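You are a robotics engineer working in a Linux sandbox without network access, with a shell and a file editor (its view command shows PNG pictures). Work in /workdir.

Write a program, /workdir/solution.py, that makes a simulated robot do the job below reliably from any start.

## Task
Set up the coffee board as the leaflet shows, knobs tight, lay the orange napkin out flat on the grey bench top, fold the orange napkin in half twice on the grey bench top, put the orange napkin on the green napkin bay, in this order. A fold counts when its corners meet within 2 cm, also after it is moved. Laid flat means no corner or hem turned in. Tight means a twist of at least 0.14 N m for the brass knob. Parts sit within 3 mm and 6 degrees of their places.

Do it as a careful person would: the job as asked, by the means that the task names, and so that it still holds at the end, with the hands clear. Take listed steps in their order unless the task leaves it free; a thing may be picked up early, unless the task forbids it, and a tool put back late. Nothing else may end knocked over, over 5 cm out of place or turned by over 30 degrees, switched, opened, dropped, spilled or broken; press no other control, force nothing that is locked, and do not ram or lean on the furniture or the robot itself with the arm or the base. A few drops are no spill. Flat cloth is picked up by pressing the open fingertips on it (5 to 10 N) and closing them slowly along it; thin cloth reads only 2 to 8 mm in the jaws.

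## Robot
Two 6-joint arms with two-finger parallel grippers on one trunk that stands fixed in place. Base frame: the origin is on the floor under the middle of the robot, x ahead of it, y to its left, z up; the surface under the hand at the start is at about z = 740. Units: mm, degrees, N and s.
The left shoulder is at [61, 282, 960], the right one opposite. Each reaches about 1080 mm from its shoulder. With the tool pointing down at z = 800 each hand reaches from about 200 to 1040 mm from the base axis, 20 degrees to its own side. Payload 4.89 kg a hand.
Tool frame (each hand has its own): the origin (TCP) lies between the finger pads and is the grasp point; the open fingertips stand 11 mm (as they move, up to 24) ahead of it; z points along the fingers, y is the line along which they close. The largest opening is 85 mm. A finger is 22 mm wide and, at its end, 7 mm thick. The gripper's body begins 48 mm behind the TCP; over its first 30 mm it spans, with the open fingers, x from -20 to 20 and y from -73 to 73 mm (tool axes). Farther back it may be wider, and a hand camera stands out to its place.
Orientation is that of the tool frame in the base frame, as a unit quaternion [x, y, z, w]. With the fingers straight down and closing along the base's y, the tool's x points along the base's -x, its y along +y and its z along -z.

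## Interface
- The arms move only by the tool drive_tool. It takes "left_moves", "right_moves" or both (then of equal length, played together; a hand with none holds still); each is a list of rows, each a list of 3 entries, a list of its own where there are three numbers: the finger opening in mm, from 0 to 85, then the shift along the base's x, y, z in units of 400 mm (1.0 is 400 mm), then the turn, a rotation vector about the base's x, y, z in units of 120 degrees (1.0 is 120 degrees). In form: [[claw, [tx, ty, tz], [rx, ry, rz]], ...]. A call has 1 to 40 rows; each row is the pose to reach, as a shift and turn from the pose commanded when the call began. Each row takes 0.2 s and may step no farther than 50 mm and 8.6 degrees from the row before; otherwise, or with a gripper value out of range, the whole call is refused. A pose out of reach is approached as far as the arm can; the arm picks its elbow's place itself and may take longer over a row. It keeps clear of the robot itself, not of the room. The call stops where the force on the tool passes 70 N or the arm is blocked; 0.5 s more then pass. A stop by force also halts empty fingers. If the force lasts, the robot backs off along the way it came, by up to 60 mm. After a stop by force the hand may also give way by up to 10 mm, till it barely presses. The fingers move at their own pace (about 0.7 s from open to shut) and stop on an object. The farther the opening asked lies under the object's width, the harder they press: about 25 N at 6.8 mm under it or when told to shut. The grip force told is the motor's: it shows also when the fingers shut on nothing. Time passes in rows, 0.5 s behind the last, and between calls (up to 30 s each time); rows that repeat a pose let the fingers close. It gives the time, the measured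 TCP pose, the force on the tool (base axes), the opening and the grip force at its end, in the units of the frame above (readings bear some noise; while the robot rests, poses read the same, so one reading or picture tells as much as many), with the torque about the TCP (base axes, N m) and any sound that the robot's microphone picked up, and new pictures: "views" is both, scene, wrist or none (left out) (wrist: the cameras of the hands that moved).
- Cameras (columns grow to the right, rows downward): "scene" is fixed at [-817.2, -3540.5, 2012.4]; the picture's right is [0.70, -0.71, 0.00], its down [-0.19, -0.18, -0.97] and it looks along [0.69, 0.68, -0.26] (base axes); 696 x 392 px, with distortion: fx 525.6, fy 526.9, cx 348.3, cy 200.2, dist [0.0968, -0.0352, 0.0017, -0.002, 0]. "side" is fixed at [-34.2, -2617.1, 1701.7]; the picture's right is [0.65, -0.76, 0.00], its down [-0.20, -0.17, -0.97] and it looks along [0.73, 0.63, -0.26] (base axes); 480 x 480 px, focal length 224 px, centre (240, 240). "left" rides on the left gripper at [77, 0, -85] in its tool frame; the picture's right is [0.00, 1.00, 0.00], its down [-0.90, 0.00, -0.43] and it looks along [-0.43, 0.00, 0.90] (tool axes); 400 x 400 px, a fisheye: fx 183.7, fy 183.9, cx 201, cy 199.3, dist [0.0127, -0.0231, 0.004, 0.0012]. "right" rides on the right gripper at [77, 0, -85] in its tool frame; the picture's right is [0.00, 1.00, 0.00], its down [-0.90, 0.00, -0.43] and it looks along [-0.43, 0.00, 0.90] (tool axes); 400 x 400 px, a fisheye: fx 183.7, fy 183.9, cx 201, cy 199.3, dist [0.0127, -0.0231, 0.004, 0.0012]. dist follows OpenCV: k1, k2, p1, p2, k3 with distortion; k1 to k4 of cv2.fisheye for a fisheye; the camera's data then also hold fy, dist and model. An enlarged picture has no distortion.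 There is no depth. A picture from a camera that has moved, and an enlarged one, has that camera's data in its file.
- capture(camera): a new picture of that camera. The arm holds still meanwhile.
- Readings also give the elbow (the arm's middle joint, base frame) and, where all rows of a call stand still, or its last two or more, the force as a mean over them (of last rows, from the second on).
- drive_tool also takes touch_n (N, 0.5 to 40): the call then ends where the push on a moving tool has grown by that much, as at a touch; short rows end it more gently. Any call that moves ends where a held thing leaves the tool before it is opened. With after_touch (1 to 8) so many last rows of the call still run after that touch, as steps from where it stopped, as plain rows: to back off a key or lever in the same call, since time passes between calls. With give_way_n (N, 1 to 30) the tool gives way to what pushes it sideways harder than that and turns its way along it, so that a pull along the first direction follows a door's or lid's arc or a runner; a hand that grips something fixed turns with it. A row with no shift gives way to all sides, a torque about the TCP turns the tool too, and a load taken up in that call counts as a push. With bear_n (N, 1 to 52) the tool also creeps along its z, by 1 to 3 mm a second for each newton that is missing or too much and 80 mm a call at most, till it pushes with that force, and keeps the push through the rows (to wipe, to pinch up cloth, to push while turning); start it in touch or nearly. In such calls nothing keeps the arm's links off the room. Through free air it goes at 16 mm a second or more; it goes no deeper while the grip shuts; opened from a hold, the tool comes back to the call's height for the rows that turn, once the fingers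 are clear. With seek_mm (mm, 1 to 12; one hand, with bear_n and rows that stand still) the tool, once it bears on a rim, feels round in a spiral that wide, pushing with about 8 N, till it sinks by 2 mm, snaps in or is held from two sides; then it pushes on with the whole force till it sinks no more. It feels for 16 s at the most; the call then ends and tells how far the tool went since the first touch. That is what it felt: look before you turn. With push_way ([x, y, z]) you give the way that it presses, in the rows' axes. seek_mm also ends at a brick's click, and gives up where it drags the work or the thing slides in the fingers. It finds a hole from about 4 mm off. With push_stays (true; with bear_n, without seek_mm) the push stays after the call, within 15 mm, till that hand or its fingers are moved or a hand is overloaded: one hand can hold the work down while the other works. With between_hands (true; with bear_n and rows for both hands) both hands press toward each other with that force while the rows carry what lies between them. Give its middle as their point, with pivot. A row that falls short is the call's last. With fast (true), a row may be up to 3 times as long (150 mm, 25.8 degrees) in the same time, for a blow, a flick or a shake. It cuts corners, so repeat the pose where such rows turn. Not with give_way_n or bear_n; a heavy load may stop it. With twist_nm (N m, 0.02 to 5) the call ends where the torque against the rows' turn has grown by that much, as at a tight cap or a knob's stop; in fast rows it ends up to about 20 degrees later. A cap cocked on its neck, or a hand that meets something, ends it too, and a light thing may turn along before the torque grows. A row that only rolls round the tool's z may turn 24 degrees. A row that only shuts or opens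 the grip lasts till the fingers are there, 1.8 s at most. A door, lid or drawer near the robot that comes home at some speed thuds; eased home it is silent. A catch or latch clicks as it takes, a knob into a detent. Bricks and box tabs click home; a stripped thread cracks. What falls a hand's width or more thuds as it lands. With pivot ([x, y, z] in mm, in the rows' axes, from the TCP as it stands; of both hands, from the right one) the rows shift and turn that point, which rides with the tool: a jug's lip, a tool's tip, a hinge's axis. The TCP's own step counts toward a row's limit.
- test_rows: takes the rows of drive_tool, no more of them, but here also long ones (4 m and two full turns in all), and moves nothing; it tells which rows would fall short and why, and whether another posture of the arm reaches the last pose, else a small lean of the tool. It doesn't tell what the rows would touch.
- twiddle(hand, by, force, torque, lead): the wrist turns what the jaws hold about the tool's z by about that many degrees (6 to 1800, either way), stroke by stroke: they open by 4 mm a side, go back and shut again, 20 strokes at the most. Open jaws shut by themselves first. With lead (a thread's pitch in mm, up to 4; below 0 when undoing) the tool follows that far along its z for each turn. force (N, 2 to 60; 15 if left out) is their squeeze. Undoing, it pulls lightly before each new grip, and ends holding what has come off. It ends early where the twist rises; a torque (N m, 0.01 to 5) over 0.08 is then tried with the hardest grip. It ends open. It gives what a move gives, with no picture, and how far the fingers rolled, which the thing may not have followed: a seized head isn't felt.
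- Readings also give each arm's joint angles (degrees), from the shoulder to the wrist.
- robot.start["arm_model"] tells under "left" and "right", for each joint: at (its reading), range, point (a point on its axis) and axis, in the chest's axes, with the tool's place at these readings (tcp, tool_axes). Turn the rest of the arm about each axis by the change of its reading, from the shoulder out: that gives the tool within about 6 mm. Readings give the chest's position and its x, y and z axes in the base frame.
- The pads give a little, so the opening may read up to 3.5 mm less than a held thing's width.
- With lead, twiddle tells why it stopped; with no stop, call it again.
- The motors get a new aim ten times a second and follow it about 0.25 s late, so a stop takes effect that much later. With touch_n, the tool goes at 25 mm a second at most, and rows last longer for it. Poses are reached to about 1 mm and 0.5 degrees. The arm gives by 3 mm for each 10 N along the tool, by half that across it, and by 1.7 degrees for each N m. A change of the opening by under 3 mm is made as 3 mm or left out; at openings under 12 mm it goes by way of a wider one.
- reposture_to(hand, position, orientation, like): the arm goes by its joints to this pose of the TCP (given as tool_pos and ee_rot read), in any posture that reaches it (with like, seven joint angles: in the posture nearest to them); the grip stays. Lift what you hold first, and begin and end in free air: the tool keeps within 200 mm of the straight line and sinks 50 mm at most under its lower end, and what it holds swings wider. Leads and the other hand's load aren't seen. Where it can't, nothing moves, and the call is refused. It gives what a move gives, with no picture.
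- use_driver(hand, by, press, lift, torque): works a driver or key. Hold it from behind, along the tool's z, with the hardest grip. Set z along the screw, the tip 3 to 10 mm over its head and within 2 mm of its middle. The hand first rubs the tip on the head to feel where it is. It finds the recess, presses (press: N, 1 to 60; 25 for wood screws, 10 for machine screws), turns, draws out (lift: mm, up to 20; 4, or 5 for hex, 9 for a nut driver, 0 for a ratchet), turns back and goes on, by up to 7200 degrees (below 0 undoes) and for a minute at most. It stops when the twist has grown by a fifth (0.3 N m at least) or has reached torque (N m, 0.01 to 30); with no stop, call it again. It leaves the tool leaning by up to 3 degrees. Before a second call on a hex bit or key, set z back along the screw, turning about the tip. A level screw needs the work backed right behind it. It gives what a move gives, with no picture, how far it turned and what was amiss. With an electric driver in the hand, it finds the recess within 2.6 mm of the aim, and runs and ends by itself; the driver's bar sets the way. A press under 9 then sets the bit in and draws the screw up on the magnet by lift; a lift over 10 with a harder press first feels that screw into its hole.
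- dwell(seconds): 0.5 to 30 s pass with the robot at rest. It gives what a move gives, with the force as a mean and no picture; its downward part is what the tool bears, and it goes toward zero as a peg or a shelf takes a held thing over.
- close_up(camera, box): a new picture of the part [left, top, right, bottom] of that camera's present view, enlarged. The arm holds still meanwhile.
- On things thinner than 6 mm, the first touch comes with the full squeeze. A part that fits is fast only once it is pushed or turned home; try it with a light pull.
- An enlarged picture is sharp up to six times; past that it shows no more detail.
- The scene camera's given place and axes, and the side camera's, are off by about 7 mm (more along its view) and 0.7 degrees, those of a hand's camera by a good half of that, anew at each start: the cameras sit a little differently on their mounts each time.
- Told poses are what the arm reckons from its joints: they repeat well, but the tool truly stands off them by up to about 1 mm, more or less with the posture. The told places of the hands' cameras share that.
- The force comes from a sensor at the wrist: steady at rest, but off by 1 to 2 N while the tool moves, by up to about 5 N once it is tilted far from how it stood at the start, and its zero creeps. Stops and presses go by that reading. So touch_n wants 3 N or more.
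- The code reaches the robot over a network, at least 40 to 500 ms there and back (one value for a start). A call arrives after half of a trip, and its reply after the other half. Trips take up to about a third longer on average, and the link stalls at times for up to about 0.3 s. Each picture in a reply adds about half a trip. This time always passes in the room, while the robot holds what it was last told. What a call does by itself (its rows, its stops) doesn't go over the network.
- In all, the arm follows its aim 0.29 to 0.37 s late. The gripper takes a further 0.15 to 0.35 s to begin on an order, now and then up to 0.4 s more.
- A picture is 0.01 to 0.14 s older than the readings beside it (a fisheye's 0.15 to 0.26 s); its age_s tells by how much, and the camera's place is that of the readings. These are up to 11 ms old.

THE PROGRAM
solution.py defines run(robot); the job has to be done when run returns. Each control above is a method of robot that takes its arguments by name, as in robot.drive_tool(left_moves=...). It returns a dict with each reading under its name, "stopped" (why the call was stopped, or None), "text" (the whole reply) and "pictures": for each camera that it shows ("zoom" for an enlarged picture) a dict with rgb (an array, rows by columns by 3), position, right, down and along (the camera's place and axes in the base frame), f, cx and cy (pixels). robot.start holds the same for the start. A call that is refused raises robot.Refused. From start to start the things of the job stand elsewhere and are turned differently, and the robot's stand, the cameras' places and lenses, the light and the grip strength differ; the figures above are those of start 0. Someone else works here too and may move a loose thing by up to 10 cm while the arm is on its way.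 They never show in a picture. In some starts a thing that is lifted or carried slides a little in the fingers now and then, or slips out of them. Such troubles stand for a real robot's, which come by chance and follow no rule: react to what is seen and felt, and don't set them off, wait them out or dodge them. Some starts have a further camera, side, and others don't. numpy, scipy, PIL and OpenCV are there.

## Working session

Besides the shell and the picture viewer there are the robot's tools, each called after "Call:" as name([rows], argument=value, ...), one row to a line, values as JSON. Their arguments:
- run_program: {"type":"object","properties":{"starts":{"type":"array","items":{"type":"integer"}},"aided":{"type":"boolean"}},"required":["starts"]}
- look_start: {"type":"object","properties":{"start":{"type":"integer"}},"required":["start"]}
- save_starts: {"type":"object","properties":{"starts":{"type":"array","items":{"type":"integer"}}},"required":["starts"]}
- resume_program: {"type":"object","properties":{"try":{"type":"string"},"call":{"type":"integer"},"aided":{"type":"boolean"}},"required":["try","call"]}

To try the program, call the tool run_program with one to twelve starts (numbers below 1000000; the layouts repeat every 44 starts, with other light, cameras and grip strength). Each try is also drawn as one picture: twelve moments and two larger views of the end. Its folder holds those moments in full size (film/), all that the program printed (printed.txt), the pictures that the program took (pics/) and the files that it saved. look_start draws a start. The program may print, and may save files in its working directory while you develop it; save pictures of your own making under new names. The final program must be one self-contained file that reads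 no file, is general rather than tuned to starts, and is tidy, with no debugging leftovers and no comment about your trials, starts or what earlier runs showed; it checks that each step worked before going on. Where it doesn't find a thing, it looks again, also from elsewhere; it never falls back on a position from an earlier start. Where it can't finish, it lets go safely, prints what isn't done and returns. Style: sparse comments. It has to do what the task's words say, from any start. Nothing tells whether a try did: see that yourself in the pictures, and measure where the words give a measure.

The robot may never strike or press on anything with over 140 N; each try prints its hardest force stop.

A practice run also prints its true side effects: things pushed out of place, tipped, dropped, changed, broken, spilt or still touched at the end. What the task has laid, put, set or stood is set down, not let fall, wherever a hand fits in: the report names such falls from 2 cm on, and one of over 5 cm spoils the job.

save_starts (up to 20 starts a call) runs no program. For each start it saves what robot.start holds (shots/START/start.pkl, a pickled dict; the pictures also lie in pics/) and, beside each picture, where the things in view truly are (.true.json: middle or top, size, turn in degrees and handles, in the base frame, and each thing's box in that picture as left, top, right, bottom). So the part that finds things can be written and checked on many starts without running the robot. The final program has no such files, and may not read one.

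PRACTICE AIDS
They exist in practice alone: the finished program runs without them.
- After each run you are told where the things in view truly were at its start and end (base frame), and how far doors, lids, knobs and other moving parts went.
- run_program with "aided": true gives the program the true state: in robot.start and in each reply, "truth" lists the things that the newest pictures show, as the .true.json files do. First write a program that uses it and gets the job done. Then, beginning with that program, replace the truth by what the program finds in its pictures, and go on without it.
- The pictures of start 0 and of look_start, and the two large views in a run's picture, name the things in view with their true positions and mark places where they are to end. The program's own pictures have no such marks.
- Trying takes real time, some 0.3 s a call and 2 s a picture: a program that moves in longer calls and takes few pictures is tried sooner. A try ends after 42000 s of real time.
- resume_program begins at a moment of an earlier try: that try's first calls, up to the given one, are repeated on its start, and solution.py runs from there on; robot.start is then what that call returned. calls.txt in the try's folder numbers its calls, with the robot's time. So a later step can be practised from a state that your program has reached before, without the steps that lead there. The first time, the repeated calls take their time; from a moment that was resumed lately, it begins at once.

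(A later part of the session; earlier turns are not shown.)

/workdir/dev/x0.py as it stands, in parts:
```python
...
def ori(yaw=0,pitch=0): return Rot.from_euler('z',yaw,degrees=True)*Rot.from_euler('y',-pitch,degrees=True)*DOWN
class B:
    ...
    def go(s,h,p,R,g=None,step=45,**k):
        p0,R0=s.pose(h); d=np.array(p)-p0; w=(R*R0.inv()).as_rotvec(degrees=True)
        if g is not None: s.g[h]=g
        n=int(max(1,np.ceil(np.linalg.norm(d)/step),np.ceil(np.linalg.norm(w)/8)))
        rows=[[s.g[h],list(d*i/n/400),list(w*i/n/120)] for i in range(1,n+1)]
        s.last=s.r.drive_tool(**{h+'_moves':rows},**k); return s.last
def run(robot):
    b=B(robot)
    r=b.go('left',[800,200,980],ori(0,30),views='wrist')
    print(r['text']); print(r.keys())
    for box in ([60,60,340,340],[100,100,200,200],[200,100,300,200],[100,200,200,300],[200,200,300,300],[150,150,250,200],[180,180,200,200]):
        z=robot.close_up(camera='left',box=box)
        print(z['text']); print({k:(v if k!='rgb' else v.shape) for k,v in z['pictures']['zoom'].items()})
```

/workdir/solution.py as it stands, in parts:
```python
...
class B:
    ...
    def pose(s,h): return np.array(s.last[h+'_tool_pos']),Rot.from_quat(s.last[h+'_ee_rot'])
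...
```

Call:
run_program(starts=[0])

```text
start 0: the program ran to its end; ended at 3 s after 8 calls; force stops 0; side effects: none; picture: runs/004_start0/film.png
truly, at the start (base frame, mm): coffee board middle [759.0, 265.0, 753.0], turned -93.0 degrees; stand bridge middle [826.0, -71.0, 745.0], turned -98.0 degrees; coffee dripper middle [536.0, 181.0, 771.0], turned 98.0 degrees; stand post middle [753.0, -211.0, 811.0], turned -98.0 degrees; stand post middle [744.0, -266.0, 811.0], turned -98.0 degrees; mesh filter middle [588.0, 301.0, 762.0], turned -90.0 degrees; enamel mug middle [656.0, 616.0, 770.0], turned 142.0 degrees; sugar pot middle [586.0, 404.0, 760.0], turned -62.0 degrees; milk pot middle [557.0, 95.0, 767.0], turned 105.0 degrees; small water glass middle [548.0, 21.0, 771.0], turned 79.0 degrees; sugar pot lid middle [559.0, 484.0, 752.0], turned -28.0 degrees; brass knob middle [649.0, -250.0, 748.0], turned -103.0 degrees; brass knob middle [765.0, -371.0, 748.0], turned -37.0 degrees; orange napkin middle [670.0, -99.0, 757.0], its own corners [[773.0, -19.0, 746.0], [762.0, -67.0, 742.0], [583.0, -179.0, 741.0], [547.0, -65.0, 741.0]], 35% lying open; grey bench top top [830.0, 50.0, 740.0], turned -90.0 degrees; green napkin bay top [764.0, 363.0, 748.0], turned -93.0 degrees
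truly, at the end (base frame, mm): coffee board middle [759.0, 265.0, 753.0], turned -93.0 degrees; stand bridge middle [826.0, -71.0, 745.0], turned -98.0 degrees; coffee dripper middle [536.0, 181.0, 771.0], turned 98.0 degrees; stand post middle [753.0, -211.0, 811.0], turned -98.0 degrees; stand post middle [744.0, -266.0, 811.0], turned -98.0 degrees; mesh filter middle [588.0, 301.0, 762.0], turned -90.0 degrees; enamel mug middle [656.0, 616.0, 770.0], turned 142.0 degrees; sugar pot middle [586.0, 404.0, 760.0], turned -62.0 degrees; milk pot middle [557.0, 95.0, 767.0], turned 105.0 degrees; small water glass middle [548.0, 21.0, 771.0], turned 79.0 degrees; brass knob middle [649.0, -250.0, 748.0], turned -103.0 degrees; brass knob middle [765.0, -371.0, 748.0], turned -37.0 degrees; orange napkin middle [670.0, -99.0, 757.0], its own corners [[773.0, -19.0, 746.0], [762.0, -67.0, 742.0], [583.0, -179.0, 741.0], [547.0, -65.0, 741.0]], 35% lying open; grey bench top top [830.0, 50.0, 740.0], turned -90.0 degrees; green napkin bay top [764.0, 363.0, 748.0], turned -93.0 degrees; leaflet middle [989.0, 109.0, 873.0], turned -90.0 degrees
me', 'left_tool_pos', 'left_ee_rot', 'left_contact_force', 'left_ft_torque', 'left_gripper_width', 'left_grasp_force', 'left_joint angles', 'left_elbow', 'right_tool_pos', 'right_ee_rot', 'right_contact_force', 'right_ft_torque', 'right_gripper_width', 'right_grasp_force', 'right_joint angles', 'right_elbow', "left joints allow a turn about the tool's z of", 'chest position', 'chest axes', 'pictures'])
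0.81 times; it has an f, cx and cy of its own
{'position': array([ 691.2,  199.4, 1014.5]), 'right': array([ 3.0e-04,  1.0e+00, -4.9e-03]), 'down': array([0.5658, 0.0039, 0.8245]), 'along': array([ 0.8245, -0.0029, -0.5658]), 'f': 148.1, 'cx': 202.5, 'cy': 197.9, 'age_s': 0.227, 'rgb': (400, 400, 3)}
3.17 times; it has an f, cx and cy of its own
{'position': array([ 691.1,  199.5, 1014.4]), 'right': array([ 4.0e-04,  1.0e+00, -5.2e-03]), 'down': array([0.5653, 0.004 , 0.8248]), 'along': array([ 0.8248, -0.0032, -0.5653]), 'f': 582.3, 'cx': 402.9, 'cy': 396.5, 'age_s': 0.234, 'rgb': (400, 400, 3)}
3.20 times; it has an f, cx and cy of its own
{'position': array([ 691.1,  199.6, 1014.4]), 'right': array([ 2.0e-04,  1.0e+00, -5.3e-03]), 'down': array([0.5652, 0.0042, 0.8249]), 'along': array([ 0.8249, -0.0032, -0.5652]), 'f': 587.5, 'cx': 3.4, 'cy': 397.2, 'age_s': 0.211, 'rgb': (400, 400, 3)}
3.16 times; it has an f, cx and cy of its own
{'position': array([ 691.1,  199.5, 1014.5]), 'right': array([-0.    ,  1.    , -0.0054]), 'down': array([0.5651, 0.0044, 0.825 ]), 'along': array([ 0.825, -0.003, -0.565]), 'f': 580.1, 'cx': 402.9, 'cy': -2.1, 'age_s': 0.208, 'rgb': (400, 400, 3)}
3.18 times; it has an f, cx and cy of its own
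{'position': array([ 691.2,  199.4, 1014.5]), 'right': array([-0.    ,  1.    , -0.0053]), 'down': array([0.5651, 0.0044, 0.825 ]), 'along': array([ 0.825 , -0.003 , -0.5651]), 'f': 584.6, 'cx': 3.6, 'cy': -2.6, 'age_s': 0.228, 'rgb': (400, 400, 3)}
3.81 times; it has an f, cx and cy of its own
{'position': array([ 691.1,  199.4, 1014.5]), 'right': array([-0.    ,  1.    , -0.0053]), 'down': array([0.5652, 0.0043, 0.8249]), 'along': array([ 0.8249, -0.003 , -0.5652]), 'f': 700.6, 'cx': 204.1, 'cy': 297.0, 'age_s': 0.221, 'rgb': (400, 400, 3)}
8.12 times; it has an f, cx and cy of its own
{'position': array([ 691.1,  199.4, 1014.5]), 'right': array([-0.    ,  1.    , -0.0052]), 'down': array([0.5652, 0.0043, 0.8249]), 'along': array([ 0.8249, -0.003 , -0.5652]), 'f': 1492.2, 'cx': 289.8, 'cy': 275.8, 'age_s': 0.218, 'rgb': (400, 400, 3)}
```

```bash
cd /workdir; ls runs/004_start0 runs/004_start0/pics; head -30 runs/004_start0/printed.txt; cat runs/004_start0/calls.txt; cat > dev/mg.py <<'E'
import sys, cv2, numpy as np
def montage(files,out,cols=4,rot=False,size=None):
    ims=[cv2.imread(f) if isinstance(f,str) else f for f in files]
    if rot: ims=[i[::-1,::-1] for i in ims]
    if size: ims=[cv2.resize(i,(size,int(size*i.shape[0]/i.shape[1])),interpolation=cv2.INTER_AREA if size<i.shape[1] else cv2.INTER_CUBIC) for i in ims]
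    H=max(i.shape[0] for i in ims);W=max(i.shape[1] for i in ims)
    cols=min(cols,len(ims));rows=(len(ims)+cols-1)//cols
    M=np.zeros((rows*H,cols*W,3),np.uint8)
    for k,i in enumerate(ims): M[k//cols*H:k//cols*H+i.shape[0],k%cols*W:k%cols*W+i.shape[1]]=i
    cv2.imwrite(out,M)
if __name__=='__main__':
    import argparse
    a=argparse.ArgumentParser();a.add_argument('f',nargs='+');a.add_argument('-c',type=int,default=4);a.add_argument('-r',action='store_true');a.add_argument('-s',type=int);a.add_argument('-o',default='/workdir/dev/m.png')
    a=a.parse_args();montage(a.f,a.o,a.c,a.r,a.s)
E
python3 dev/mg.py -r $(ls runs/004_start0/pics/*.png | grep -v 000_)
```

```text
runs/004_start0:
calls.txt
film
film.png
pics
printed.txt
solution.py

runs/004_start0/pics:
000_left.json
000_left.png
000_right.json
000_right.png
000_scene.json
000_scene.png
000_side.json
000_side.png
001_left.json
001_left.png
002_zoom.json
002_zoom.png
003_zoom.json
003_zoom.png
004_zoom.json
004_zoom.png
005_zoom.json
005_zoom.png
006_zoom.json
006_zoom.png
007_zoom.json
007_zoom.png
008_zoom.json
008_zoom.png
time: 1.8
left_tool_pos: [799.6, 199.4, 980.6]
left_ee_rot: [0.0, 0.966, -0.001, 0.258]
left_contact_force: [0.1, 1.2, -0.1]
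left_ft_torque: [-0.16, 0.01, -0.11]
left_gripper_width: 85.3
left_grasp_force: 0.1
left_joint angles: [7.8, 29.9, 0.0, 88.7, 148.3, 93.7, 6.8]
left_elbow: [269.0, 384.0, 1328.0]
right_tool_pos: [643.4, -228.6, 992.0]
right_ee_rot: [0.0, 1.0, 0.0, -0.001]
right_contact_force: [0.6, -0.7, 0.3]
right_ft_torque: [0.09, 0.07, 0.0]
right_gripper_width: 85.3
right_grasp_force: 0.0
right_joint angles: [5.5, 17.8, 0.0, 91.7, 109.3, 90.0, 5.5]
right_elbow: [188.1, -401.0, 1364.9]
left joints allow a turn about the tool's z of: [180.0, -160.0]
chest position: [-0.1, -0.2, 960.0]
chest axes: [[1.0, -0.0001, 0.0], [0.0001, 1.0, 0.0], [0.0, 0.0, 1.0]]
dict_keys(['stopped', 'text', 'time', 'left_tool_pos', 'left_ee_rot', 'left_contact_force', 'left_ft_torque', 'left_gripper_width', 'left_grasp_force', 'left_joint angles', 'left_elbow', 'right_tool_pos', 'right_ee_rot', 'right_contact_force', 'right_ft_torque', 'right_gripper_width', 'right_grasp_force', 'right_joint angles', 'right_elbow', "left joints allow a turn about the tool's z of", 'chest position', 'chest axes', 'pictures'])
0.81 times; it has an f, cx and cy of its own
{'position': array([ 691.2,  199.4, 1014.5]), 'right': array([ 3.0e-04,  1.0e+00, -4.9e-03]), 'down': array([0.5658, 0.0039, 0.8245]), 'along': array([ 0.8245, -0.0029, -0.5658]), 'f': 148.1, 'cx': 202.5, 'cy': 197.9, 'age_s': 0.227, 'rgb': (400, 400, 3)}
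3.17 times; it has an f, cx and cy of its own
{'position': array([ 691.1,  199.5, 1014.4]), 'right': array([ 4.0e-04,  1.0e+00, -5.2e-03]), 'down': array([0.5653, 0.004 , 0.8248]), 'along': array([ 0.8248, -0.0032, -0.5653]), 'f': 582.3, 'cx': 402.9, 'cy': 396.5, 'age_s': 0.234, 'rgb': (400, 400, 3)}
3.20 times; it has an f, cx and cy of its own
{'position': array([ 691.1,  199.6, 1014.4]), 'right': array([ 2.0e-04,  1.0e+00, -5.3e-03]), 'down': array([0.5652, 0.0042, 0.8249]), 'along': array([ 0.8249, -0.0032, -0.5652]), 'f': 587.5, 'cx': 3.4, 'cy': 397.2, 'age_s': 0.211, 'rgb': (400, 400, 3)}
3.16 times; it has an f, cx and cy of its own
{'position': array([ 691.1,  199.5, 1014.5]), 'right': array([-0.    ,  1.    , -0.0054]), 'down': array([0.5651, 0.0044, 0.825 ]), 'along': array([ 0.825, -0.003, -0.565]), 'f': 580.1, 'cx': 402.9, 'cy': -2.1, 'age_s': 0.208, 'rgb': (400, 400, 3)}
3.18 times; it has an f, cx and cy of its own
1 1.8 s drive_tool
2 1.9 s close_up
3 2.0 s close_up
4 2.2 s close_up
5 2.3 s close_up
6 2.4 s close_up
7 2.6 s close_up
8 2.7 s close_up
```

View /workdir/dev/m.png

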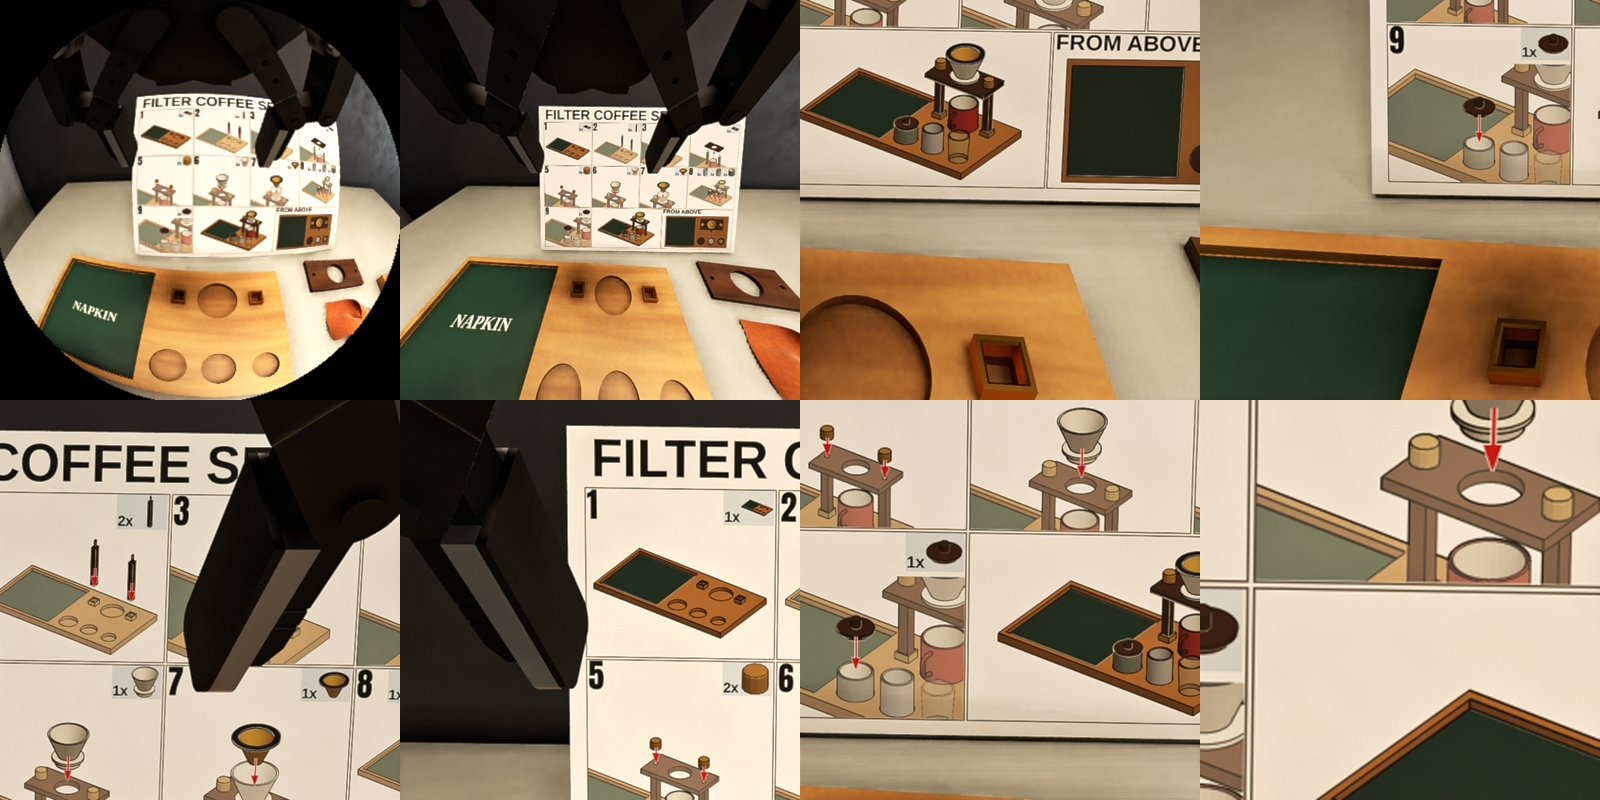

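```bash
cd /workdir; cat > dev/x1.py <<'E'
exec_src=None
E
python3 - <<'E'
s=open('/workdir/dev/x0.py').read()
s=s[:s.index('def run')]
s+='''
def proj(c,P):
    d=np.atleast_2d(P)-c['position']; x=d@c['right']; y=d@c['down']; z=d@c['along']
    if c.get('model')=='fisheye':
        r=np.hypot(x,y)+1e-9; t=np.arctan2(r,z); k=c['dist']; td=t*(1+k[0]*t**2+k[1]*t**4+k[2]*t**6+k[3]*t**8)
        return np.c_[c['cx']+c['f']*td*x/r,c['cy']+c['fy']*td*y/r]
    return np.c_[c['cx']+c['f']*x/z,c['cy']+c['f']*y/z]
def things(r): 
    t=r['truth']; return t['things'] if isinstance(t,dict) else t
'''
open('/workdir/dev/xb.py','w').write(s)
s+='''
def run(robot):
    b=B(robot)
    T=things(robot.start); bd=[t for t in T if t['name']=='coffee board'][0]['centre']
    r=b.go('left',[bd[0]+60,bd[1]-100,1070],ori(0,50),views='wrist')
    print(things(r))
    L=[t for t in things(r) if t['name']=='leaflet'][0]; print(L)
    c=np.array(L['centre'])
    r=b.go('left',[c[0]-170,c[1],1070],ori(0,50),views='wrist')
    p=r['pictures']['left']
    for dz in (-90,0,90):
        for dy in (-135,-45,45,135):
            u,v=proj(p,c+[dz*0.35,dy,dz])[0]
            robot.close_up(camera='left',box=[int(u-32),int(v-32),int(u+32),int(v+32)])
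'''
open('/workdir/solution.py','w').write(s)
E
```

```text
(no output)
```

Call:
run_program(starts=[0,1,2,7], aided=true)

```text
start 0: the program crashed; ended at 2 s after 1 calls; force stops 0; side effects: none; picture: runs/005_start0/film.png
truly, at the start (base frame, mm): coffee board middle [759.0, 265.0, 753.0], turned -93.0 degrees; stand bridge middle [826.0, -71.0, 745.0], turned -98.0 degrees; coffee dripper middle [536.0, 181.0, 771.0], turned 98.0 degrees; stand post middle [753.0, -211.0, 811.0], turned -98.0 degrees; stand post middle [744.0, -266.0, 811.0], turned -98.0 degrees; mesh filter middle [588.0, 301.0, 762.0], turned -90.0 degrees; enamel mug middle [656.0, 616.0, 770.0], turned 142.0 degrees; sugar pot middle [586.0, 404.0, 760.0], turned -62.0 degrees; milk pot middle [557.0, 95.0, 767.0], turned 105.0 degrees; small water glass middle [548.0, 21.0, 771.0], turned 79.0 degrees; sugar pot lid middle [559.0, 484.0, 752.0], turned -28.0 degrees; brass knob middle [649.0, -250.0, 748.0], turned -103.0 degrees; brass knob middle [765.0, -371.0, 748.0], turned -37.0 degrees; orange napkin middle [670.0, -99.0, 757.0], its own corners [[773.0, -19.0, 746.0], [762.0, -67.0, 742.0], [583.0, -179.0, 741.0], [547.0, -65.0, 741.0]], 35% lying open; grey bench top top [830.0, 50.0, 740.0], turned -90.0 degrees; green napkin bay top [764.0, 363.0, 748.0], turned -93.0 degrees
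truly, at the end (base frame, mm): coffee board middle [759.0, 265.0, 753.0], turned -93.0 degrees; stand bridge middle [826.0, -71.0, 745.0], turned -98.0 degrees; coffee dripper middle [536.0, 181.0, 771.0], turned 98.0 degrees; stand post middle [753.0, -211.0, 811.0], turned -98.0 degrees; stand post middle [744.0, -266.0, 811.0], turned -98.0 degrees; mesh filter middle [588.0, 301.0, 762.0], turned -90.0 degrees; enamel mug middle [656.0, 616.0, 770.0], turned 142.0 degrees; sugar pot middle [586.0, 404.0, 760.0], turned -62.0 degrees; milk pot middle [557.0, 95.0, 767.0], turned 105.0 degrees; small water glass middle [548.0, 21.0, 771.0], turned 79.0 degrees; brass knob middle [649.0, -250.0, 748.0], turned -103.0 degrees; brass knob middle [765.0, -371.0, 748.0], turned -37.0 degrees; orange napkin middle [670.0, -99.0, 757.0], its own corners [[773.0, -19.0, 746.0], [762.0, -67.0, 742.0], [583.0, -179.0, 741.0], [547.0, -65.0, 741.0]], 35% lying open; grey bench top top [830.0, 50.0, 740.0], turned -90.0 degrees; green napkin bay top [764.0, 363.0, 748.0], turned -93.0 degrees; post holder middle [748.0, -239.0, 752.0], turned -98.0 degrees
 'coffee dripper', 'centre': [536.0, 181.0, 771.0], 'size': [73.0, 73.0, 62.0], 'yaw': 98.0, 'tilt': 0, 'foot_top_z': [740.0, 802.0]}, {'name': 'stand post', 'centre': [753.0, -211.0, 811.0], 'size': [14.0, 14.0, 130.0], 'yaw': -98.0, 'tilt': 0, 'foot_top_z': [746.0, 876.0]}, {'name': 'stand post', 'centre': [744.0, -266.0, 811.0], 'size': [14.0, 14.0, 130.0], 'yaw': -98.0, 'tilt': 0, 'foot_top_z': [746.0, 876.0]}, {'name': 'mesh filter', 'centre': [588.0, 301.0, 762.0], 'size': [76.0, 76.0, 45.0], 'yaw': -90.0, 'tilt': 0, 'foot_top_z': [740.0, 785.0]}, {'name': 'enamel mug', 'centre': [656.0, 616.0, 770.0], 'size': [58.0,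 79.0, 60.0], 'yaw': 142.0, 'tilt': 0, 'foot_top_z': [740.0, 800.0]}, {'name': 'sugar pot', 'centre': [586.0, 404.0, 760.0], 'size': [46.0, 46.0, 40.0], 'yaw': -62.0, 'tilt': 0, 'foot_top_z': [740.0, 780.0]}, {'name': 'milk pot', 'centre': [557.0, 95.0, 767.0], 'size': [42.0, 42.0, 55.0], 'yaw': 105.0, 'tilt': 0, 'foot_top_z': [740.0, 795.0]}, {'name': 'small water glass', 'centre': [548.0, 21.0, 771.0], 'size': [42.0, 42.0, 62.0], 'yaw': 79.0, 'tilt': 0, 'foot_top_z': [740.0, 802.0]}, {'name': 'brass knob', 'centre': [649.0, -250.0, 748.0], 'size': [22.0, 22.0, 17.0], 'yaw': -103.0, 'tilt': 0, 'foot_top_z': [740.0, 757.0]}, {'name': 'brass knob', 'centre': [765.0, -371.0, 748.0], 'size': [22.0, 22.0, 17.0], 'yaw': -37.0, 'tilt': 0, 'foot_top_z': [740.0, 757.0]}, {'name': 'orange napkin', 'centre': [670.0, -99.0, 757.0], 'corners': [[547.0, -65.0, 741.0], [615.0, -229.0, 751.0], [760.0, -74.0, 752.0], [773.0, -19.0, 746.0]], 'top_z': 793.0, 'own_corners': [[773.0, -19.0, 746.0], [762.0, -67.0, 742.0], [583.0, -179.0, 741.0], [547.0, -65.0, 741.0]], 'lies_open': 0.35}, {'name': 'grey bench top', 'top': [830.0, 50.0, 740.0], 'size': [1290.0, 710.0], 'yaw': -90.0}, {'name': 'green napkin bay', 'top': [764.0, 363.0, 748.0], 'size': [178.0, 180.0], 'yaw': -93.0}, {'name': 'post holder', 'centre': [748.0, -239.0, 752.0], 'size': [100.0, 50.0, 24.0], 'yaw': -98.0, 'tilt': 0, 'foot_top_z': [740.0, 764.0]}]
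Traceback (most recent call last):
  File "solution.py", line 29, in run
    L=[t for t in things(r) if t['name']=='leaflet'][0]; print(L)
      ~~~~~~~~~~~~~~~~~~~~~~~~~~~~~~~~~~~~~~~~~~~~~~^^^
IndexError: list index out of range

start 1: the program crashed; ended at 2 s after 1 calls; force stops 0; side effects: none; picture: runs/005_start1/film.png
truly, at the start (base frame, mm): coffee board middle [694.0, 332.0, 753.0], turned -86.0 degrees; stand bridge middle [686.0, -286.0, 745.0], turned 19.0 degrees; coffee dripper middle [508.0, 247.0, 771.0], turned -100.0 degrees; stand post middle [770.0, -87.0, 811.0], turned -104.0 degrees; stand post middle [757.0, -141.0, 811.0], turned -104.0 degrees; mesh filter middle [500.0, 352.0, 762.0], turned -102.0 degrees; enamel mug middle [515.0, 486.0, 770.0], turned -109.0 degrees; sugar pot middle [495.0, 624.0, 760.0], turned 174.0 degrees; milk pot middle [525.0, 135.0, 767.0], turned 3.0 degrees; small water glass middle [756.0, 55.0, 771.0], turned 32.0 degrees; sugar pot lid middle [685.0, 621.0, 752.0], turned 83.0 degrees; brass knob middle [822.0, -199.0, 748.0], turned 177.0 degrees; brass knob middle [948.0, 24.0, 748.0], turned -148.0 degrees; orange napkin middle [600.0, -52.0, 753.0], its own corners [[681.0, 57.0, 741.0], [687.0, -26.0, 741.0], [493.0, -102.0, 761.0], [592.0, -58.0, 750.0]], 31% lying open; grey bench top top [780.0, 150.0, 740.0], turned -90.0 degrees; green napkin bay top [687.0, 430.0, 748.0], turned -86.0 degrees
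truly, at the end (base frame, mm): coffee board middle [694.0, 332.0, 753.0], turned -86.0 degrees; stand bridge middle [686.0, -286.0, 745.0], turned 19.0 degrees; coffee dripper middle [508.0, 247.0, 771.0], turned -100.0 degrees; stand post middle [770.0, -87.0, 811.0], turned -104.0 degrees; stand post middle [757.0, -141.0, 811.0], turned -104.0 degrees; mesh filter middle [500.0, 352.0, 762.0], turned -102.0 degrees; enamel mug middle [515.0, 486.0, 770.0], turned -109.0 degrees; sugar pot middle [495.0, 624.0, 760.0], turned 174.0 degrees; milk pot middle [525.0, 135.0, 767.0], turned 3.0 degrees; small water glass middle [756.0, 55.0, 771.0], turned 32.0 degrees; sugar pot lid middle [685.0, 621.0, 752.0], turned 83.0 degrees; brass knob middle [822.0, -199.0, 748.0], turned 177.0 degrees; brass knob middle [948.0, 24.0, 748.0], turned -148.0 degrees; orange napkin middle [600.0, -52.0, 753.0], its own corners [[681.0, 57.0, 741.0], [687.0, -26.0, 741.0], [493.0, -102.0, 761.0], [592.0, -58.0, 750.0]], 31% lying open; grey bench top top [780.0, 150.0, 740.0], turned -90.0 degrees; green napkin bay top [687.0, 430.0, 748.0], turned -86.0 degrees
'coffee dripper', 'centre': [508.0, 247.0, 771.0], 'size': [73.0, 73.0, 62.0], 'yaw': -100.0, 'tilt': 0, 'foot_top_z': [740.0, 802.0]}, {'name': 'stand post', 'centre': [770.0, -87.0, 811.0], 'size': [14.0, 14.0, 130.0], 'yaw': -104.0, 'tilt': 0, 'foot_top_z': [746.0, 876.0]}, {'name': 'stand post', 'centre': [757.0, -141.0, 811.0], 'size': [14.0, 14.0, 130.0], 'yaw': -104.0, 'tilt': 0, 'foot_top_z': [746.0, 876.0]}, {'name': 'mesh filter', 'centre': [500.0, 352.0, 762.0], 'size': [76.0, 76.0, 45.0], 'yaw': -102.0, 'tilt': 0, 'foot_top_z': [740.0, 785.0]}, {'name': 'enamel mug', 'centre': [515.0, 486.0, 770.0], 'size': [58.0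, 79.0, 60.0], 'yaw': -109.0, 'tilt': 0, 'foot_top_z': [740.0, 800.0]}, {'name': 'sugar pot', 'centre': [495.0, 624.0, 760.0], 'size': [46.0, 46.0, 40.0], 'yaw': 174.0, 'tilt': 0, 'foot_top_z': [740.0, 780.0]}, {'name': 'milk pot', 'centre': [525.0, 135.0, 767.0], 'size': [42.0, 42.0, 55.0], 'yaw': 3.0, 'tilt': 0, 'foot_top_z': [740.0, 795.0]}, {'name': 'small water glass', 'centre': [756.0, 55.0, 771.0], 'size': [42.0, 42.0, 62.0], 'yaw': 32.0, 'tilt': 0, 'foot_top_z': [740.0, 802.0]}, {'name': 'sugar pot lid', 'centre': [685.0, 621.0, 752.0], 'size': [48.0, 48.0, 24.0], 'yaw': 83.0, 'tilt': 0, 'foot_top_z': [740.0, 764.0]}, {'name': 'brass knob', 'centre': [822.0, -199.0, 748.0], 'size': [22.0, 22.0, 17.0], 'yaw': 177.0, 'tilt': 0, 'foot_top_z': [740.0, 757.0]}, {'name': 'brass knob', 'centre': [948.0, 24.0, 748.0], 'size': [22.0, 22.0, 17.0], 'yaw': -148.0, 'tilt': 0, 'foot_top_z': [740.0, 757.0]}, {'name': 'orange napkin', 'centre': [600.0, -52.0, 753.0], 'corners': [[493.0, -102.0, 761.0], [578.0, -170.0, 744.0], [693.0, -15.0, 741.0], [681.0, 57.0, 741.0]], 'top_z': 788.0, 'own_corners': [[681.0, 57.0, 741.0], [687.0, -26.0, 741.0], [493.0, -102.0, 761.0], [592.0, -58.0, 750.0]], 'lies_open': 0.31}, {'name': 'grey bench top', 'top': [780.0, 150.0, 740.0], 'size': [1290.0, 710.0], 'yaw': -90.0}, {'name': 'green napkin bay', 'top': [687.0, 430.0, 748.0], 'size': [178.0, 180.0], 'yaw': -86.0}]
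Traceback (most recent call last):
  File "solution.py", line 29, in run
    L=[t for t in things(r) if t['name']=='leaflet'][0]; print(L)
      ~~~~~~~~~~~~~~~~~~~~~~~~~~~~~~~~~~~~~~~~~~~~~~^^^
IndexError: list index out of range

start 2: the program crashed; ended at 3 s after 1 calls; force stops 0; side effects: none; picture: runs/005_start2/film.png
truly, at the start (base frame, mm): coffee board middle [751.0, 244.0, 753.0], turned -91.0 degrees; stand bridge middle [781.0, -54.0, 745.0], turned -85.0 degrees; coffee dripper middle [538.0, 166.0, 771.0], turned -2.0 degrees; stand post middle [896.0, -115.0, 811.0], turned -72.0 degrees; stand post middle [913.0, -168.0, 811.0], turned -72.0 degrees; mesh filter middle [556.0, 301.0, 762.0], turned -71.0 degrees; enamel mug middle [505.0, 440.0, 770.0], turned -179.0 degrees; sugar pot middle [627.0, 604.0, 760.0], turned -12.0 degrees; milk pot middle [550.0, 41.0, 767.0], turned -128.0 degrees; small water glass middle [682.0, 2.0, 771.0], turned -163.0 degrees; sugar pot lid middle [684.0, 507.0, 752.0], turned -91.0 degrees; brass knob middle [770.0, -278.0, 748.0], turned 0.0 degrees; brass knob middle [903.0, -239.0, 748.0], turned 147.0 degrees; orange napkin middle [630.0, -192.0, 752.0], its own corners [[714.0, -84.0, 741.0], [718.0, -156.0, 741.0], [535.0, -264.0, 741.0], [540.0, -187.0, 777.0]], 35% lying open; grey bench top top [830.0, 50.0, 740.0], turned -90.0 degrees; green napkin bay top [752.0, 342.0, 748.0], turned -91.0 degrees
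truly, at the end (base frame, mm): coffee board middle [751.0, 244.0, 753.0], turned -91.0 degrees; stand bridge middle [781.0, -54.0, 745.0], turned -85.0 degrees; coffee dripper middle [538.0, 166.0, 771.0], turned -2.0 degrees; stand post middle [896.0, -115.0, 811.0], turned -72.0 degrees; stand post middle [913.0, -168.0, 811.0], turned -72.0 degrees; mesh filter middle [556.0, 301.0, 762.0], turned -71.0 degrees; enamel mug middle [505.0, 440.0, 770.0], turned -179.0 degrees; sugar pot middle [627.0, 604.0, 760.0], turned -12.0 degrees; milk pot middle [550.0, 41.0, 767.0], turned -128.0 degrees; small water glass middle [682.0, 2.0, 771.0], turned -163.0 degrees; sugar pot lid middle [684.0, 507.0, 752.0], turned -91.0 degrees; brass knob middle [770.0, -278.0, 748.0], turned 0.0 degrees; brass knob middle [903.0, -239.0, 748.0], turned 147.0 degrees; orange napkin middle [630.0, -192.0, 752.0], its own corners [[714.0, -84.0, 741.0], [718.0, -156.0, 741.0], [535.0, -264.0, 741.0], [540.0, -187.0, 777.0]], 35% lying open; grey bench top top [830.0, 50.0, 740.0], turned -90.0 degrees; green napkin bay top [752.0, 342.0, 748.0], turned -91.0 degrees
fee dripper', 'centre': [538.0, 166.0, 771.0], 'size': [73.0, 73.0, 62.0], 'yaw': -2.0, 'tilt': 0, 'foot_top_z': [740.0, 802.0]}, {'name': 'stand post', 'centre': [896.0, -115.0, 811.0], 'size': [14.0, 14.0, 130.0], 'yaw': -72.0, 'tilt': 0, 'foot_top_z': [746.0, 876.0]}, {'name': 'stand post', 'centre': [913.0, -168.0, 811.0], 'size': [14.0, 14.0, 130.0], 'yaw': -72.0, 'tilt': 0, 'foot_top_z': [746.0, 876.0]}, {'name': 'mesh filter', 'centre': [556.0, 301.0, 762.0], 'size': [76.0, 76.0, 45.0], 'yaw': -71.0, 'tilt': 0, 'foot_top_z': [740.0, 785.0]}, {'name': 'enamel mug', 'centre': [505.0, 440.0, 770.0], 'size': [58.0, 79.0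, 60.0], 'yaw': -179.0, 'tilt': 0, 'foot_top_z': [740.0, 800.0]}, {'name': 'sugar pot', 'centre': [627.0, 604.0, 760.0], 'size': [46.0, 46.0, 40.0], 'yaw': -12.0, 'tilt': 0, 'foot_top_z': [740.0, 780.0]}, {'name': 'milk pot', 'centre': [550.0, 41.0, 767.0], 'size': [42.0, 42.0, 55.0], 'yaw': -128.0, 'tilt': 0, 'foot_top_z': [740.0, 795.0]}, {'name': 'small water glass', 'centre': [682.0, 2.0, 771.0], 'size': [42.0, 42.0, 62.0], 'yaw': -163.0, 'tilt': 0, 'foot_top_z': [740.0, 802.0]}, {'name': 'sugar pot lid', 'centre': [684.0, 507.0, 752.0], 'size': [48.0, 48.0, 24.0], 'yaw': -91.0, 'tilt': 0, 'foot_top_z': [740.0, 764.0]}, {'name': 'brass knob', 'centre': [770.0, -278.0, 748.0], 'size': [22.0, 22.0, 17.0], 'yaw': 0.0, 'tilt': 0, 'foot_top_z': [740.0, 757.0]}, {'name': 'brass knob', 'centre': [903.0, -239.0, 748.0], 'size': [22.0, 22.0, 17.0], 'yaw': 147.0, 'tilt': 0, 'foot_top_z': [740.0, 757.0]}, {'name': 'orange napkin', 'centre': [630.0, -192.0, 752.0], 'corners': [[534.0, -166.0, 745.0], [555.0, -312.0, 742.0], [718.0, -156.0, 741.0], [714.0, -84.0, 741.0]], 'top_z': 788.0, 'own_corners': [[714.0, -84.0, 741.0], [718.0, -156.0, 741.0], [535.0, -264.0, 741.0], [540.0, -187.0, 777.0]], 'lies_open': 0.35}, {'name': 'grey bench top', 'top': [830.0, 50.0, 740.0], 'size': [1290.0, 710.0], 'yaw': -90.0}, {'name': 'green napkin bay', 'top': [752.0, 342.0, 748.0], 'size': [178.0, 180.0], 'yaw': -91.0}]
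Traceback (most recent call last):
  File "solution.py", line 29, in run
    L=[t for t in things(r) if t['name']=='leaflet'][0]; print(L)
      ~~~~~~~~~~~~~~~~~~~~~~~~~~~~~~~~~~~~~~~~~~~~~~^^^
IndexError: list index out of range

start 7: the program crashed; ended at 2 s after 1 calls; force stops 0; side effects: none; picture: runs/005_start7/film.png
truly, at the start (base frame, mm): coffee board middle [715.0, 449.0, 753.0], turned -91.0 degrees; stand bridge middle [758.0, 123.0, 745.0], turned 104.0 degrees; coffee dripper middle [477.0, 368.0, 771.0], turned 162.0 degrees; stand post middle [814.0, -12.0, 811.0], turned -88.0 degrees; stand post middle [816.0, -68.0, 811.0], turned -88.0 degrees; mesh filter middle [525.0, 484.0, 762.0], turned -9.0 degrees; enamel mug middle [529.0, 600.0, 770.0], turned -117.0 degrees; sugar pot middle [650.0, 734.0, 760.0], turned -152.0 degrees; milk pot middle [561.0, 196.0, 767.0], turned 151.0 degrees; small water glass middle [551.0, 269.0, 771.0], turned 158.0 degrees; sugar pot lid middle [500.0, 731.0, 752.0], turned 154.0 degrees; brass knob middle [820.0, -279.0, 748.0], turned -71.0 degrees; brass knob middle [757.0, -44.0, 748.0], turned -76.0 degrees; orange napkin middle [590.0, 62.0, 754.0], its own corners [[681.0, 166.0, 743.0], [679.0, 96.0, 741.0], [477.0, 5.0, 750.0], [578.0, 81.0, 783.0]], 31% lying open; grey bench top top [780.0, 250.0, 740.0], turned -90.0 degrees; green napkin bay top [717.0, 547.0, 748.0], turned -91.0 degrees
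truly, at the end (base frame, mm): coffee board middle [715.0, 449.0, 753.0], turned -91.0 degrees; stand bridge middle [758.0, 123.0, 745.0], turned 104.0 degrees; coffee dripper middle [477.0, 368.0, 771.0], turned 162.0 degrees; stand post middle [814.0, -12.0, 811.0], turned -88.0 degrees; stand post middle [816.0, -68.0, 811.0], turned -88.0 degrees; mesh filter middle [525.0, 484.0, 762.0], turned -9.0 degrees; enamel mug middle [529.0, 600.0, 770.0], turned -117.0 degrees; sugar pot middle [650.0, 734.0, 760.0], turned -152.0 degrees; milk pot middle [561.0, 196.0, 767.0], turned 151.0 degrees; small water glass middle [551.0, 269.0, 771.0], turned 158.0 degrees; sugar pot lid middle [500.0, 731.0, 752.0], turned 154.0 degrees; brass knob middle [820.0, -279.0, 748.0], turned -71.0 degrees; brass knob middle [757.0, -44.0, 748.0], turned -76.0 degrees; orange napkin middle [590.0, 62.0, 754.0], its own corners [[681.0, 166.0, 743.0], [679.0, 96.0, 741.0], [477.0, 5.0, 750.0], [578.0, 81.0, 783.0]], 31% lying open; grey bench top top [780.0, 250.0, 740.0], turned -90.0 degrees; green napkin bay top [717.0, 547.0, 748.0], turned -91.0 degrees
'name': 'coffee dripper', 'centre': [477.0, 368.0, 771.0], 'size': [73.0, 73.0, 62.0], 'yaw': 162.0, 'tilt': 0, 'foot_top_z': [740.0, 802.0]}, {'name': 'stand post', 'centre': [814.0, -12.0, 811.0], 'size': [14.0, 14.0, 130.0], 'yaw': -88.0, 'tilt': 0, 'foot_top_z': [746.0, 876.0]}, {'name': 'stand post', 'centre': [816.0, -68.0, 811.0], 'size': [14.0, 14.0, 130.0], 'yaw': -88.0, 'tilt': 0, 'foot_top_z': [746.0, 876.0]}, {'name': 'mesh filter', 'centre': [525.0, 484.0, 762.0], 'size': [76.0, 76.0, 45.0], 'yaw': -9.0, 'tilt': 0, 'foot_top_z': [740.0, 785.0]}, {'name': 'enamel mug', 'centre': [529.0, 600.0, 770.0], 'size': [58.0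, 79.0, 60.0], 'yaw': -117.0, 'tilt': 0, 'foot_top_z': [740.0, 800.0]}, {'name': 'sugar pot', 'centre': [650.0, 734.0, 760.0], 'size': [46.0, 46.0, 40.0], 'yaw': -152.0, 'tilt': 0, 'foot_top_z': [740.0, 780.0]}, {'name': 'milk pot', 'centre': [561.0, 196.0, 767.0], 'size': [42.0, 42.0, 55.0], 'yaw': 151.0, 'tilt': 0, 'foot_top_z': [740.0, 795.0]}, {'name': 'small water glass', 'centre': [551.0, 269.0, 771.0], 'size': [42.0, 42.0, 62.0], 'yaw': 158.0, 'tilt': 0, 'foot_top_z': [740.0, 802.0]}, {'name': 'sugar pot lid', 'centre': [500.0, 731.0, 752.0], 'size': [48.0, 48.0, 24.0], 'yaw': 154.0, 'tilt': 0, 'foot_top_z': [740.0, 764.0]}, {'name': 'brass knob', 'centre': [820.0, -279.0, 748.0], 'size': [22.0, 22.0, 17.0], 'yaw': -71.0, 'tilt': 0, 'foot_top_z': [740.0, 757.0]}, {'name': 'brass knob', 'centre': [757.0, -44.0, 748.0], 'size': [22.0, 22.0, 17.0], 'yaw': -76.0, 'tilt': 0, 'foot_top_z': [740.0, 757.0]}, {'name': 'orange napkin', 'centre': [590.0, 62.0, 754.0], 'corners': [[477.0, 5.0, 750.0], [557.0, -52.0, 757.0], [681.0, 166.0, 743.0], [647.0, 165.0, 752.0]], 'top_z': 789.0, 'own_corners': [[681.0, 166.0, 743.0], [679.0, 96.0, 741.0], [477.0, 5.0, 750.0], [578.0, 81.0, 783.0]], 'lies_open': 0.31}, {'name': 'grey bench top', 'top': [780.0, 250.0, 740.0], 'size': [1290.0, 710.0], 'yaw': -90.0}, {'name': 'green napkin bay', 'top': [717.0, 547.0, 748.0], 'size': [178.0, 180.0], 'yaw': -91.0}]
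Traceback (most recent call last):
  File "solution.py", line 29, in run
    L=[t for t in things(r) if t['name']=='leaflet'][0]; print(L)
      ~~~~~~~~~~~~~~~~~~~~~~~~~~~~~~~~~~~~~~~~~~~~~~^^^
IndexError: list index out of range
```

```bash
cd /workdir; cp dev/xb.py solution.py; cat >> solution.py <<'E'
def run(robot):
    b=B(robot)
    T=things(robot.start); bd=[t for t in T if t['name']=='coffee board'][0]['centre']
    r=b.go('left',[bd[0]+60,bd[1]-130,1070],ori(0,50),views='wrist')
    for v in (60,115,170):
        for u in (90,145,200,255):
            robot.close_up(camera='left',box=[u,v,u+60,v+60])
    def shot(h,P,size,yaw=0,pitch=0,dist=200):
        R=ori(yaw,pitch); P=np.array(P,float)
        al=R.apply([-0.6,0,0.8]); cam=P-al*dist
        tcp=cam-R.apply([77,0,-85])
        p0,_=b.pose(h)
        b.go(h,[p0[0],p0[1],max(p0[2],930)],b.pose(h)[1]); b.go(h,[tcp[0],tcp[1],max(tcp[2],930)],R)
        r=b.go(h,tcp,R,views='wrist'); p=r['pictures'][h]
        u,v=proj(p,P)[0]; s=184*size/dist/2
        robot.close_up(camera=h,box=[int(u-s),int(v-s),int(u+s),int(v+s)])
    r=b.go('left',[bd[0]-60,bd[1],1070],ori(0,0))
    for n in ['coffee dripper','mesh filter','enamel mug','sugar pot','sugar pot lid','milk pot','small water glass']:
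        t=[t for t in T if t['name']==n][0]
        shot('left',t['centre'],110,pitch=15,dist=230)
    b.go('left',[bd[0]-60,bd[1]+100,1070],ori(0,0))
    for n in ['stand bridge','brass knob','stand post']:
        t=[t for t in T if t['name']==n][0]
        shot('right',t['centre'],{'stand bridge':170,'brass knob':50,'stand post':190}[n],pitch=15,dist=270)
E
```

```text
(no output)
```

Call:
run_program(starts=[0], aided=true)

```text
start 0: the program ran to its end; ended at 52 s after 55 calls; force stops 0; side effects: none; picture: runs/006_start0/film.png
truly, at the start (base frame, mm): coffee board middle [759.0, 265.0, 753.0], turned -93.0 degrees; stand bridge middle [826.0, -71.0, 745.0], turned -98.0 degrees; coffee dripper middle [536.0, 181.0, 771.0], turned 98.0 degrees; stand post middle [753.0, -211.0, 811.0], turned -98.0 degrees; stand post middle [744.0, -266.0, 811.0], turned -98.0 degrees; mesh filter middle [588.0, 301.0, 762.0], turned -90.0 degrees; enamel mug middle [656.0, 616.0, 770.0], turned 142.0 degrees; sugar pot middle [586.0, 404.0, 760.0], turned -62.0 degrees; milk pot middle [557.0, 95.0, 767.0], turned 105.0 degrees; small water glass middle [548.0, 21.0, 771.0], turned 79.0 degrees; sugar pot lid middle [559.0, 484.0, 752.0], turned -28.0 degrees; brass knob middle [649.0, -250.0, 748.0], turned -103.0 degrees; brass knob middle [765.0, -371.0, 748.0], turned -37.0 degrees; orange napkin middle [670.0, -99.0, 757.0], its own corners [[773.0, -19.0, 746.0], [762.0, -67.0, 742.0], [583.0, -179.0, 741.0], [547.0, -65.0, 741.0]], 35% lying open; grey bench top top [830.0, 50.0, 740.0], turned -90.0 degrees; green napkin bay top [764.0, 363.0, 748.0], turned -93.0 degrees
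truly, at the end (base frame, mm): coffee board middle [759.0, 265.0, 753.0], turned -93.0 degrees; stand bridge middle [826.0, -71.0, 745.0], turned -98.0 degrees; coffee dripper middle [536.0, 181.0, 771.0], turned 98.0 degrees; stand post middle [753.0, -211.0, 811.0], turned -98.0 degrees; stand post middle [744.0, -266.0, 811.0], turned -98.0 degrees; mesh filter middle [588.0, 301.0, 762.0], turned -90.0 degrees; enamel mug middle [656.0, 616.0, 770.0], turned 142.0 degrees; sugar pot middle [586.0, 404.0, 760.0], turned -62.0 degrees; milk pot middle [557.0, 95.0, 767.0], turned 105.0 degrees; small water glass middle [548.0, 21.0, 771.0], turned 79.0 degrees; sugar pot lid middle [559.0, 484.0, 752.0], turned -28.0 degrees; brass knob middle [649.0, -250.0, 748.0], turned -103.0 degrees; brass knob middle [765.0, -371.0, 748.0], turned -37.0 degrees; orange napkin middle [670.0, -99.0, 757.0], its own corners [[773.0, -19.0, 746.0], [762.0, -67.0, 742.0], [583.0, -179.0, 741.0], [547.0, -65.0, 741.0]], 35% lying open; grey bench top top [830.0, 50.0, 740.0], turned -90.0 degrees; green napkin bay top [764.0, 363.0, 748.0], turned -93.0 degrees
```

```bash
cd /workdir; cat > dev/cam.py <<'E'
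import json, numpy as np, cv2
def load(f):
    c=json.load(open(f.replace('.png','.json')))
    for k in ('position','right','down','along','dist'):
        if k in c: c[k]=np.array(c[k],float)
    c['rgb']=cv2.imread(f)[:,:,::-1].copy(); return c
def proj(c,P):
    d=np.asarray(P,float)-c['position']; x=d@c['right']; y=d@c['down']; z=d@c['along']
    if c.get('model')=='fisheye':
        r=np.hypot(x,y)+1e-9; t=np.arctan2(r,z); k=c['dist']; td=t*(1+k[0]*t**2+k[1]*t**4+k[2]*t**6+k[3]*t**8)
        return np.stack([c['cx']+c['f']*td*x/r,c['cy']+c['fy']*td*y/r],-1)
    return np.stack([c['cx']+c['f']*x/z,c['cy']+c['f']*y/z],-1)
def ray(c,uv):
    uv=np.asarray(uv,float)
    if c.get('model')=='fisheye':
        x=(uv[...,0]-c['cx'])/c['f']; y=(uv[...,1]-c['cy'])/c['fy']; td=np.hypot(x,y)+1e-9; t=td.copy(); k=c['dist']
        for _ in range(8): t=td/(1+k[0]*t**2+k[1]*t**4+k[2]*t**6+k[3]*t**8)
        x,y,z=np.sin(t)*x/td,np.sin(t)*y/td,np.cos(t)
    else:
        x=(uv[...,0]-c['cx'])/c['f']; y=(uv[...,1]-c['cy'])/c['f']; z=np.ones_like(x)
    d=x[...,None]*c['right']+y[...,None]*c['down']+z[...,None]*c['along']
    return d/np.linalg.norm(d,axis=-1,keepdims=True)
def onz(c,uv,z):
    d=ray(c,uv); return c['position']+d*((z-c['position'][2])/d[...,2])[...,None]
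E
cat > dev/leaf.py <<'E'
import sys; sys.path.insert(0,'/workdir/dev')
from cam import *
import glob
d=sys.argv[1]
cs=[load(f) for f in sorted(glob.glob(d+'/pics/*zoom.png'))[:12]]
c0=cs[0]
W,H=1500,1100
al=np.array([np.cos(np.radians(27)),0,-np.sin(np.radians(27))]); rt=np.array([0,-1.,0]); dn=np.cross(al,rt)
u,v=np.meshgrid(np.arange(W)-W/2,np.arange(H)-H/2)
P=c0['position']+(al*1000+u[...,None]*rt+v[...,None]*dn)
out=np.zeros((H,W,3),np.uint8)
for c in cs:
    m=proj(c,P).astype(np.float32); ok=(m>1).all(-1)&(m<398).all(-1)
    out[ok]=cv2.remap(c['rgb'],m[...,0],m[...,1],cv2.INTER_CUBIC)[ok]
cv2.imwrite('/workdir/dev/m.png',out[:,:,::-1])
E
python3 dev/leaf.py runs/006_start0; python3 dev/mg.py -r -c 5 -o dev/m2.png $(ls runs/006_start0/pics/*zoom.png | tail -10)
```

```text
(no output)
```

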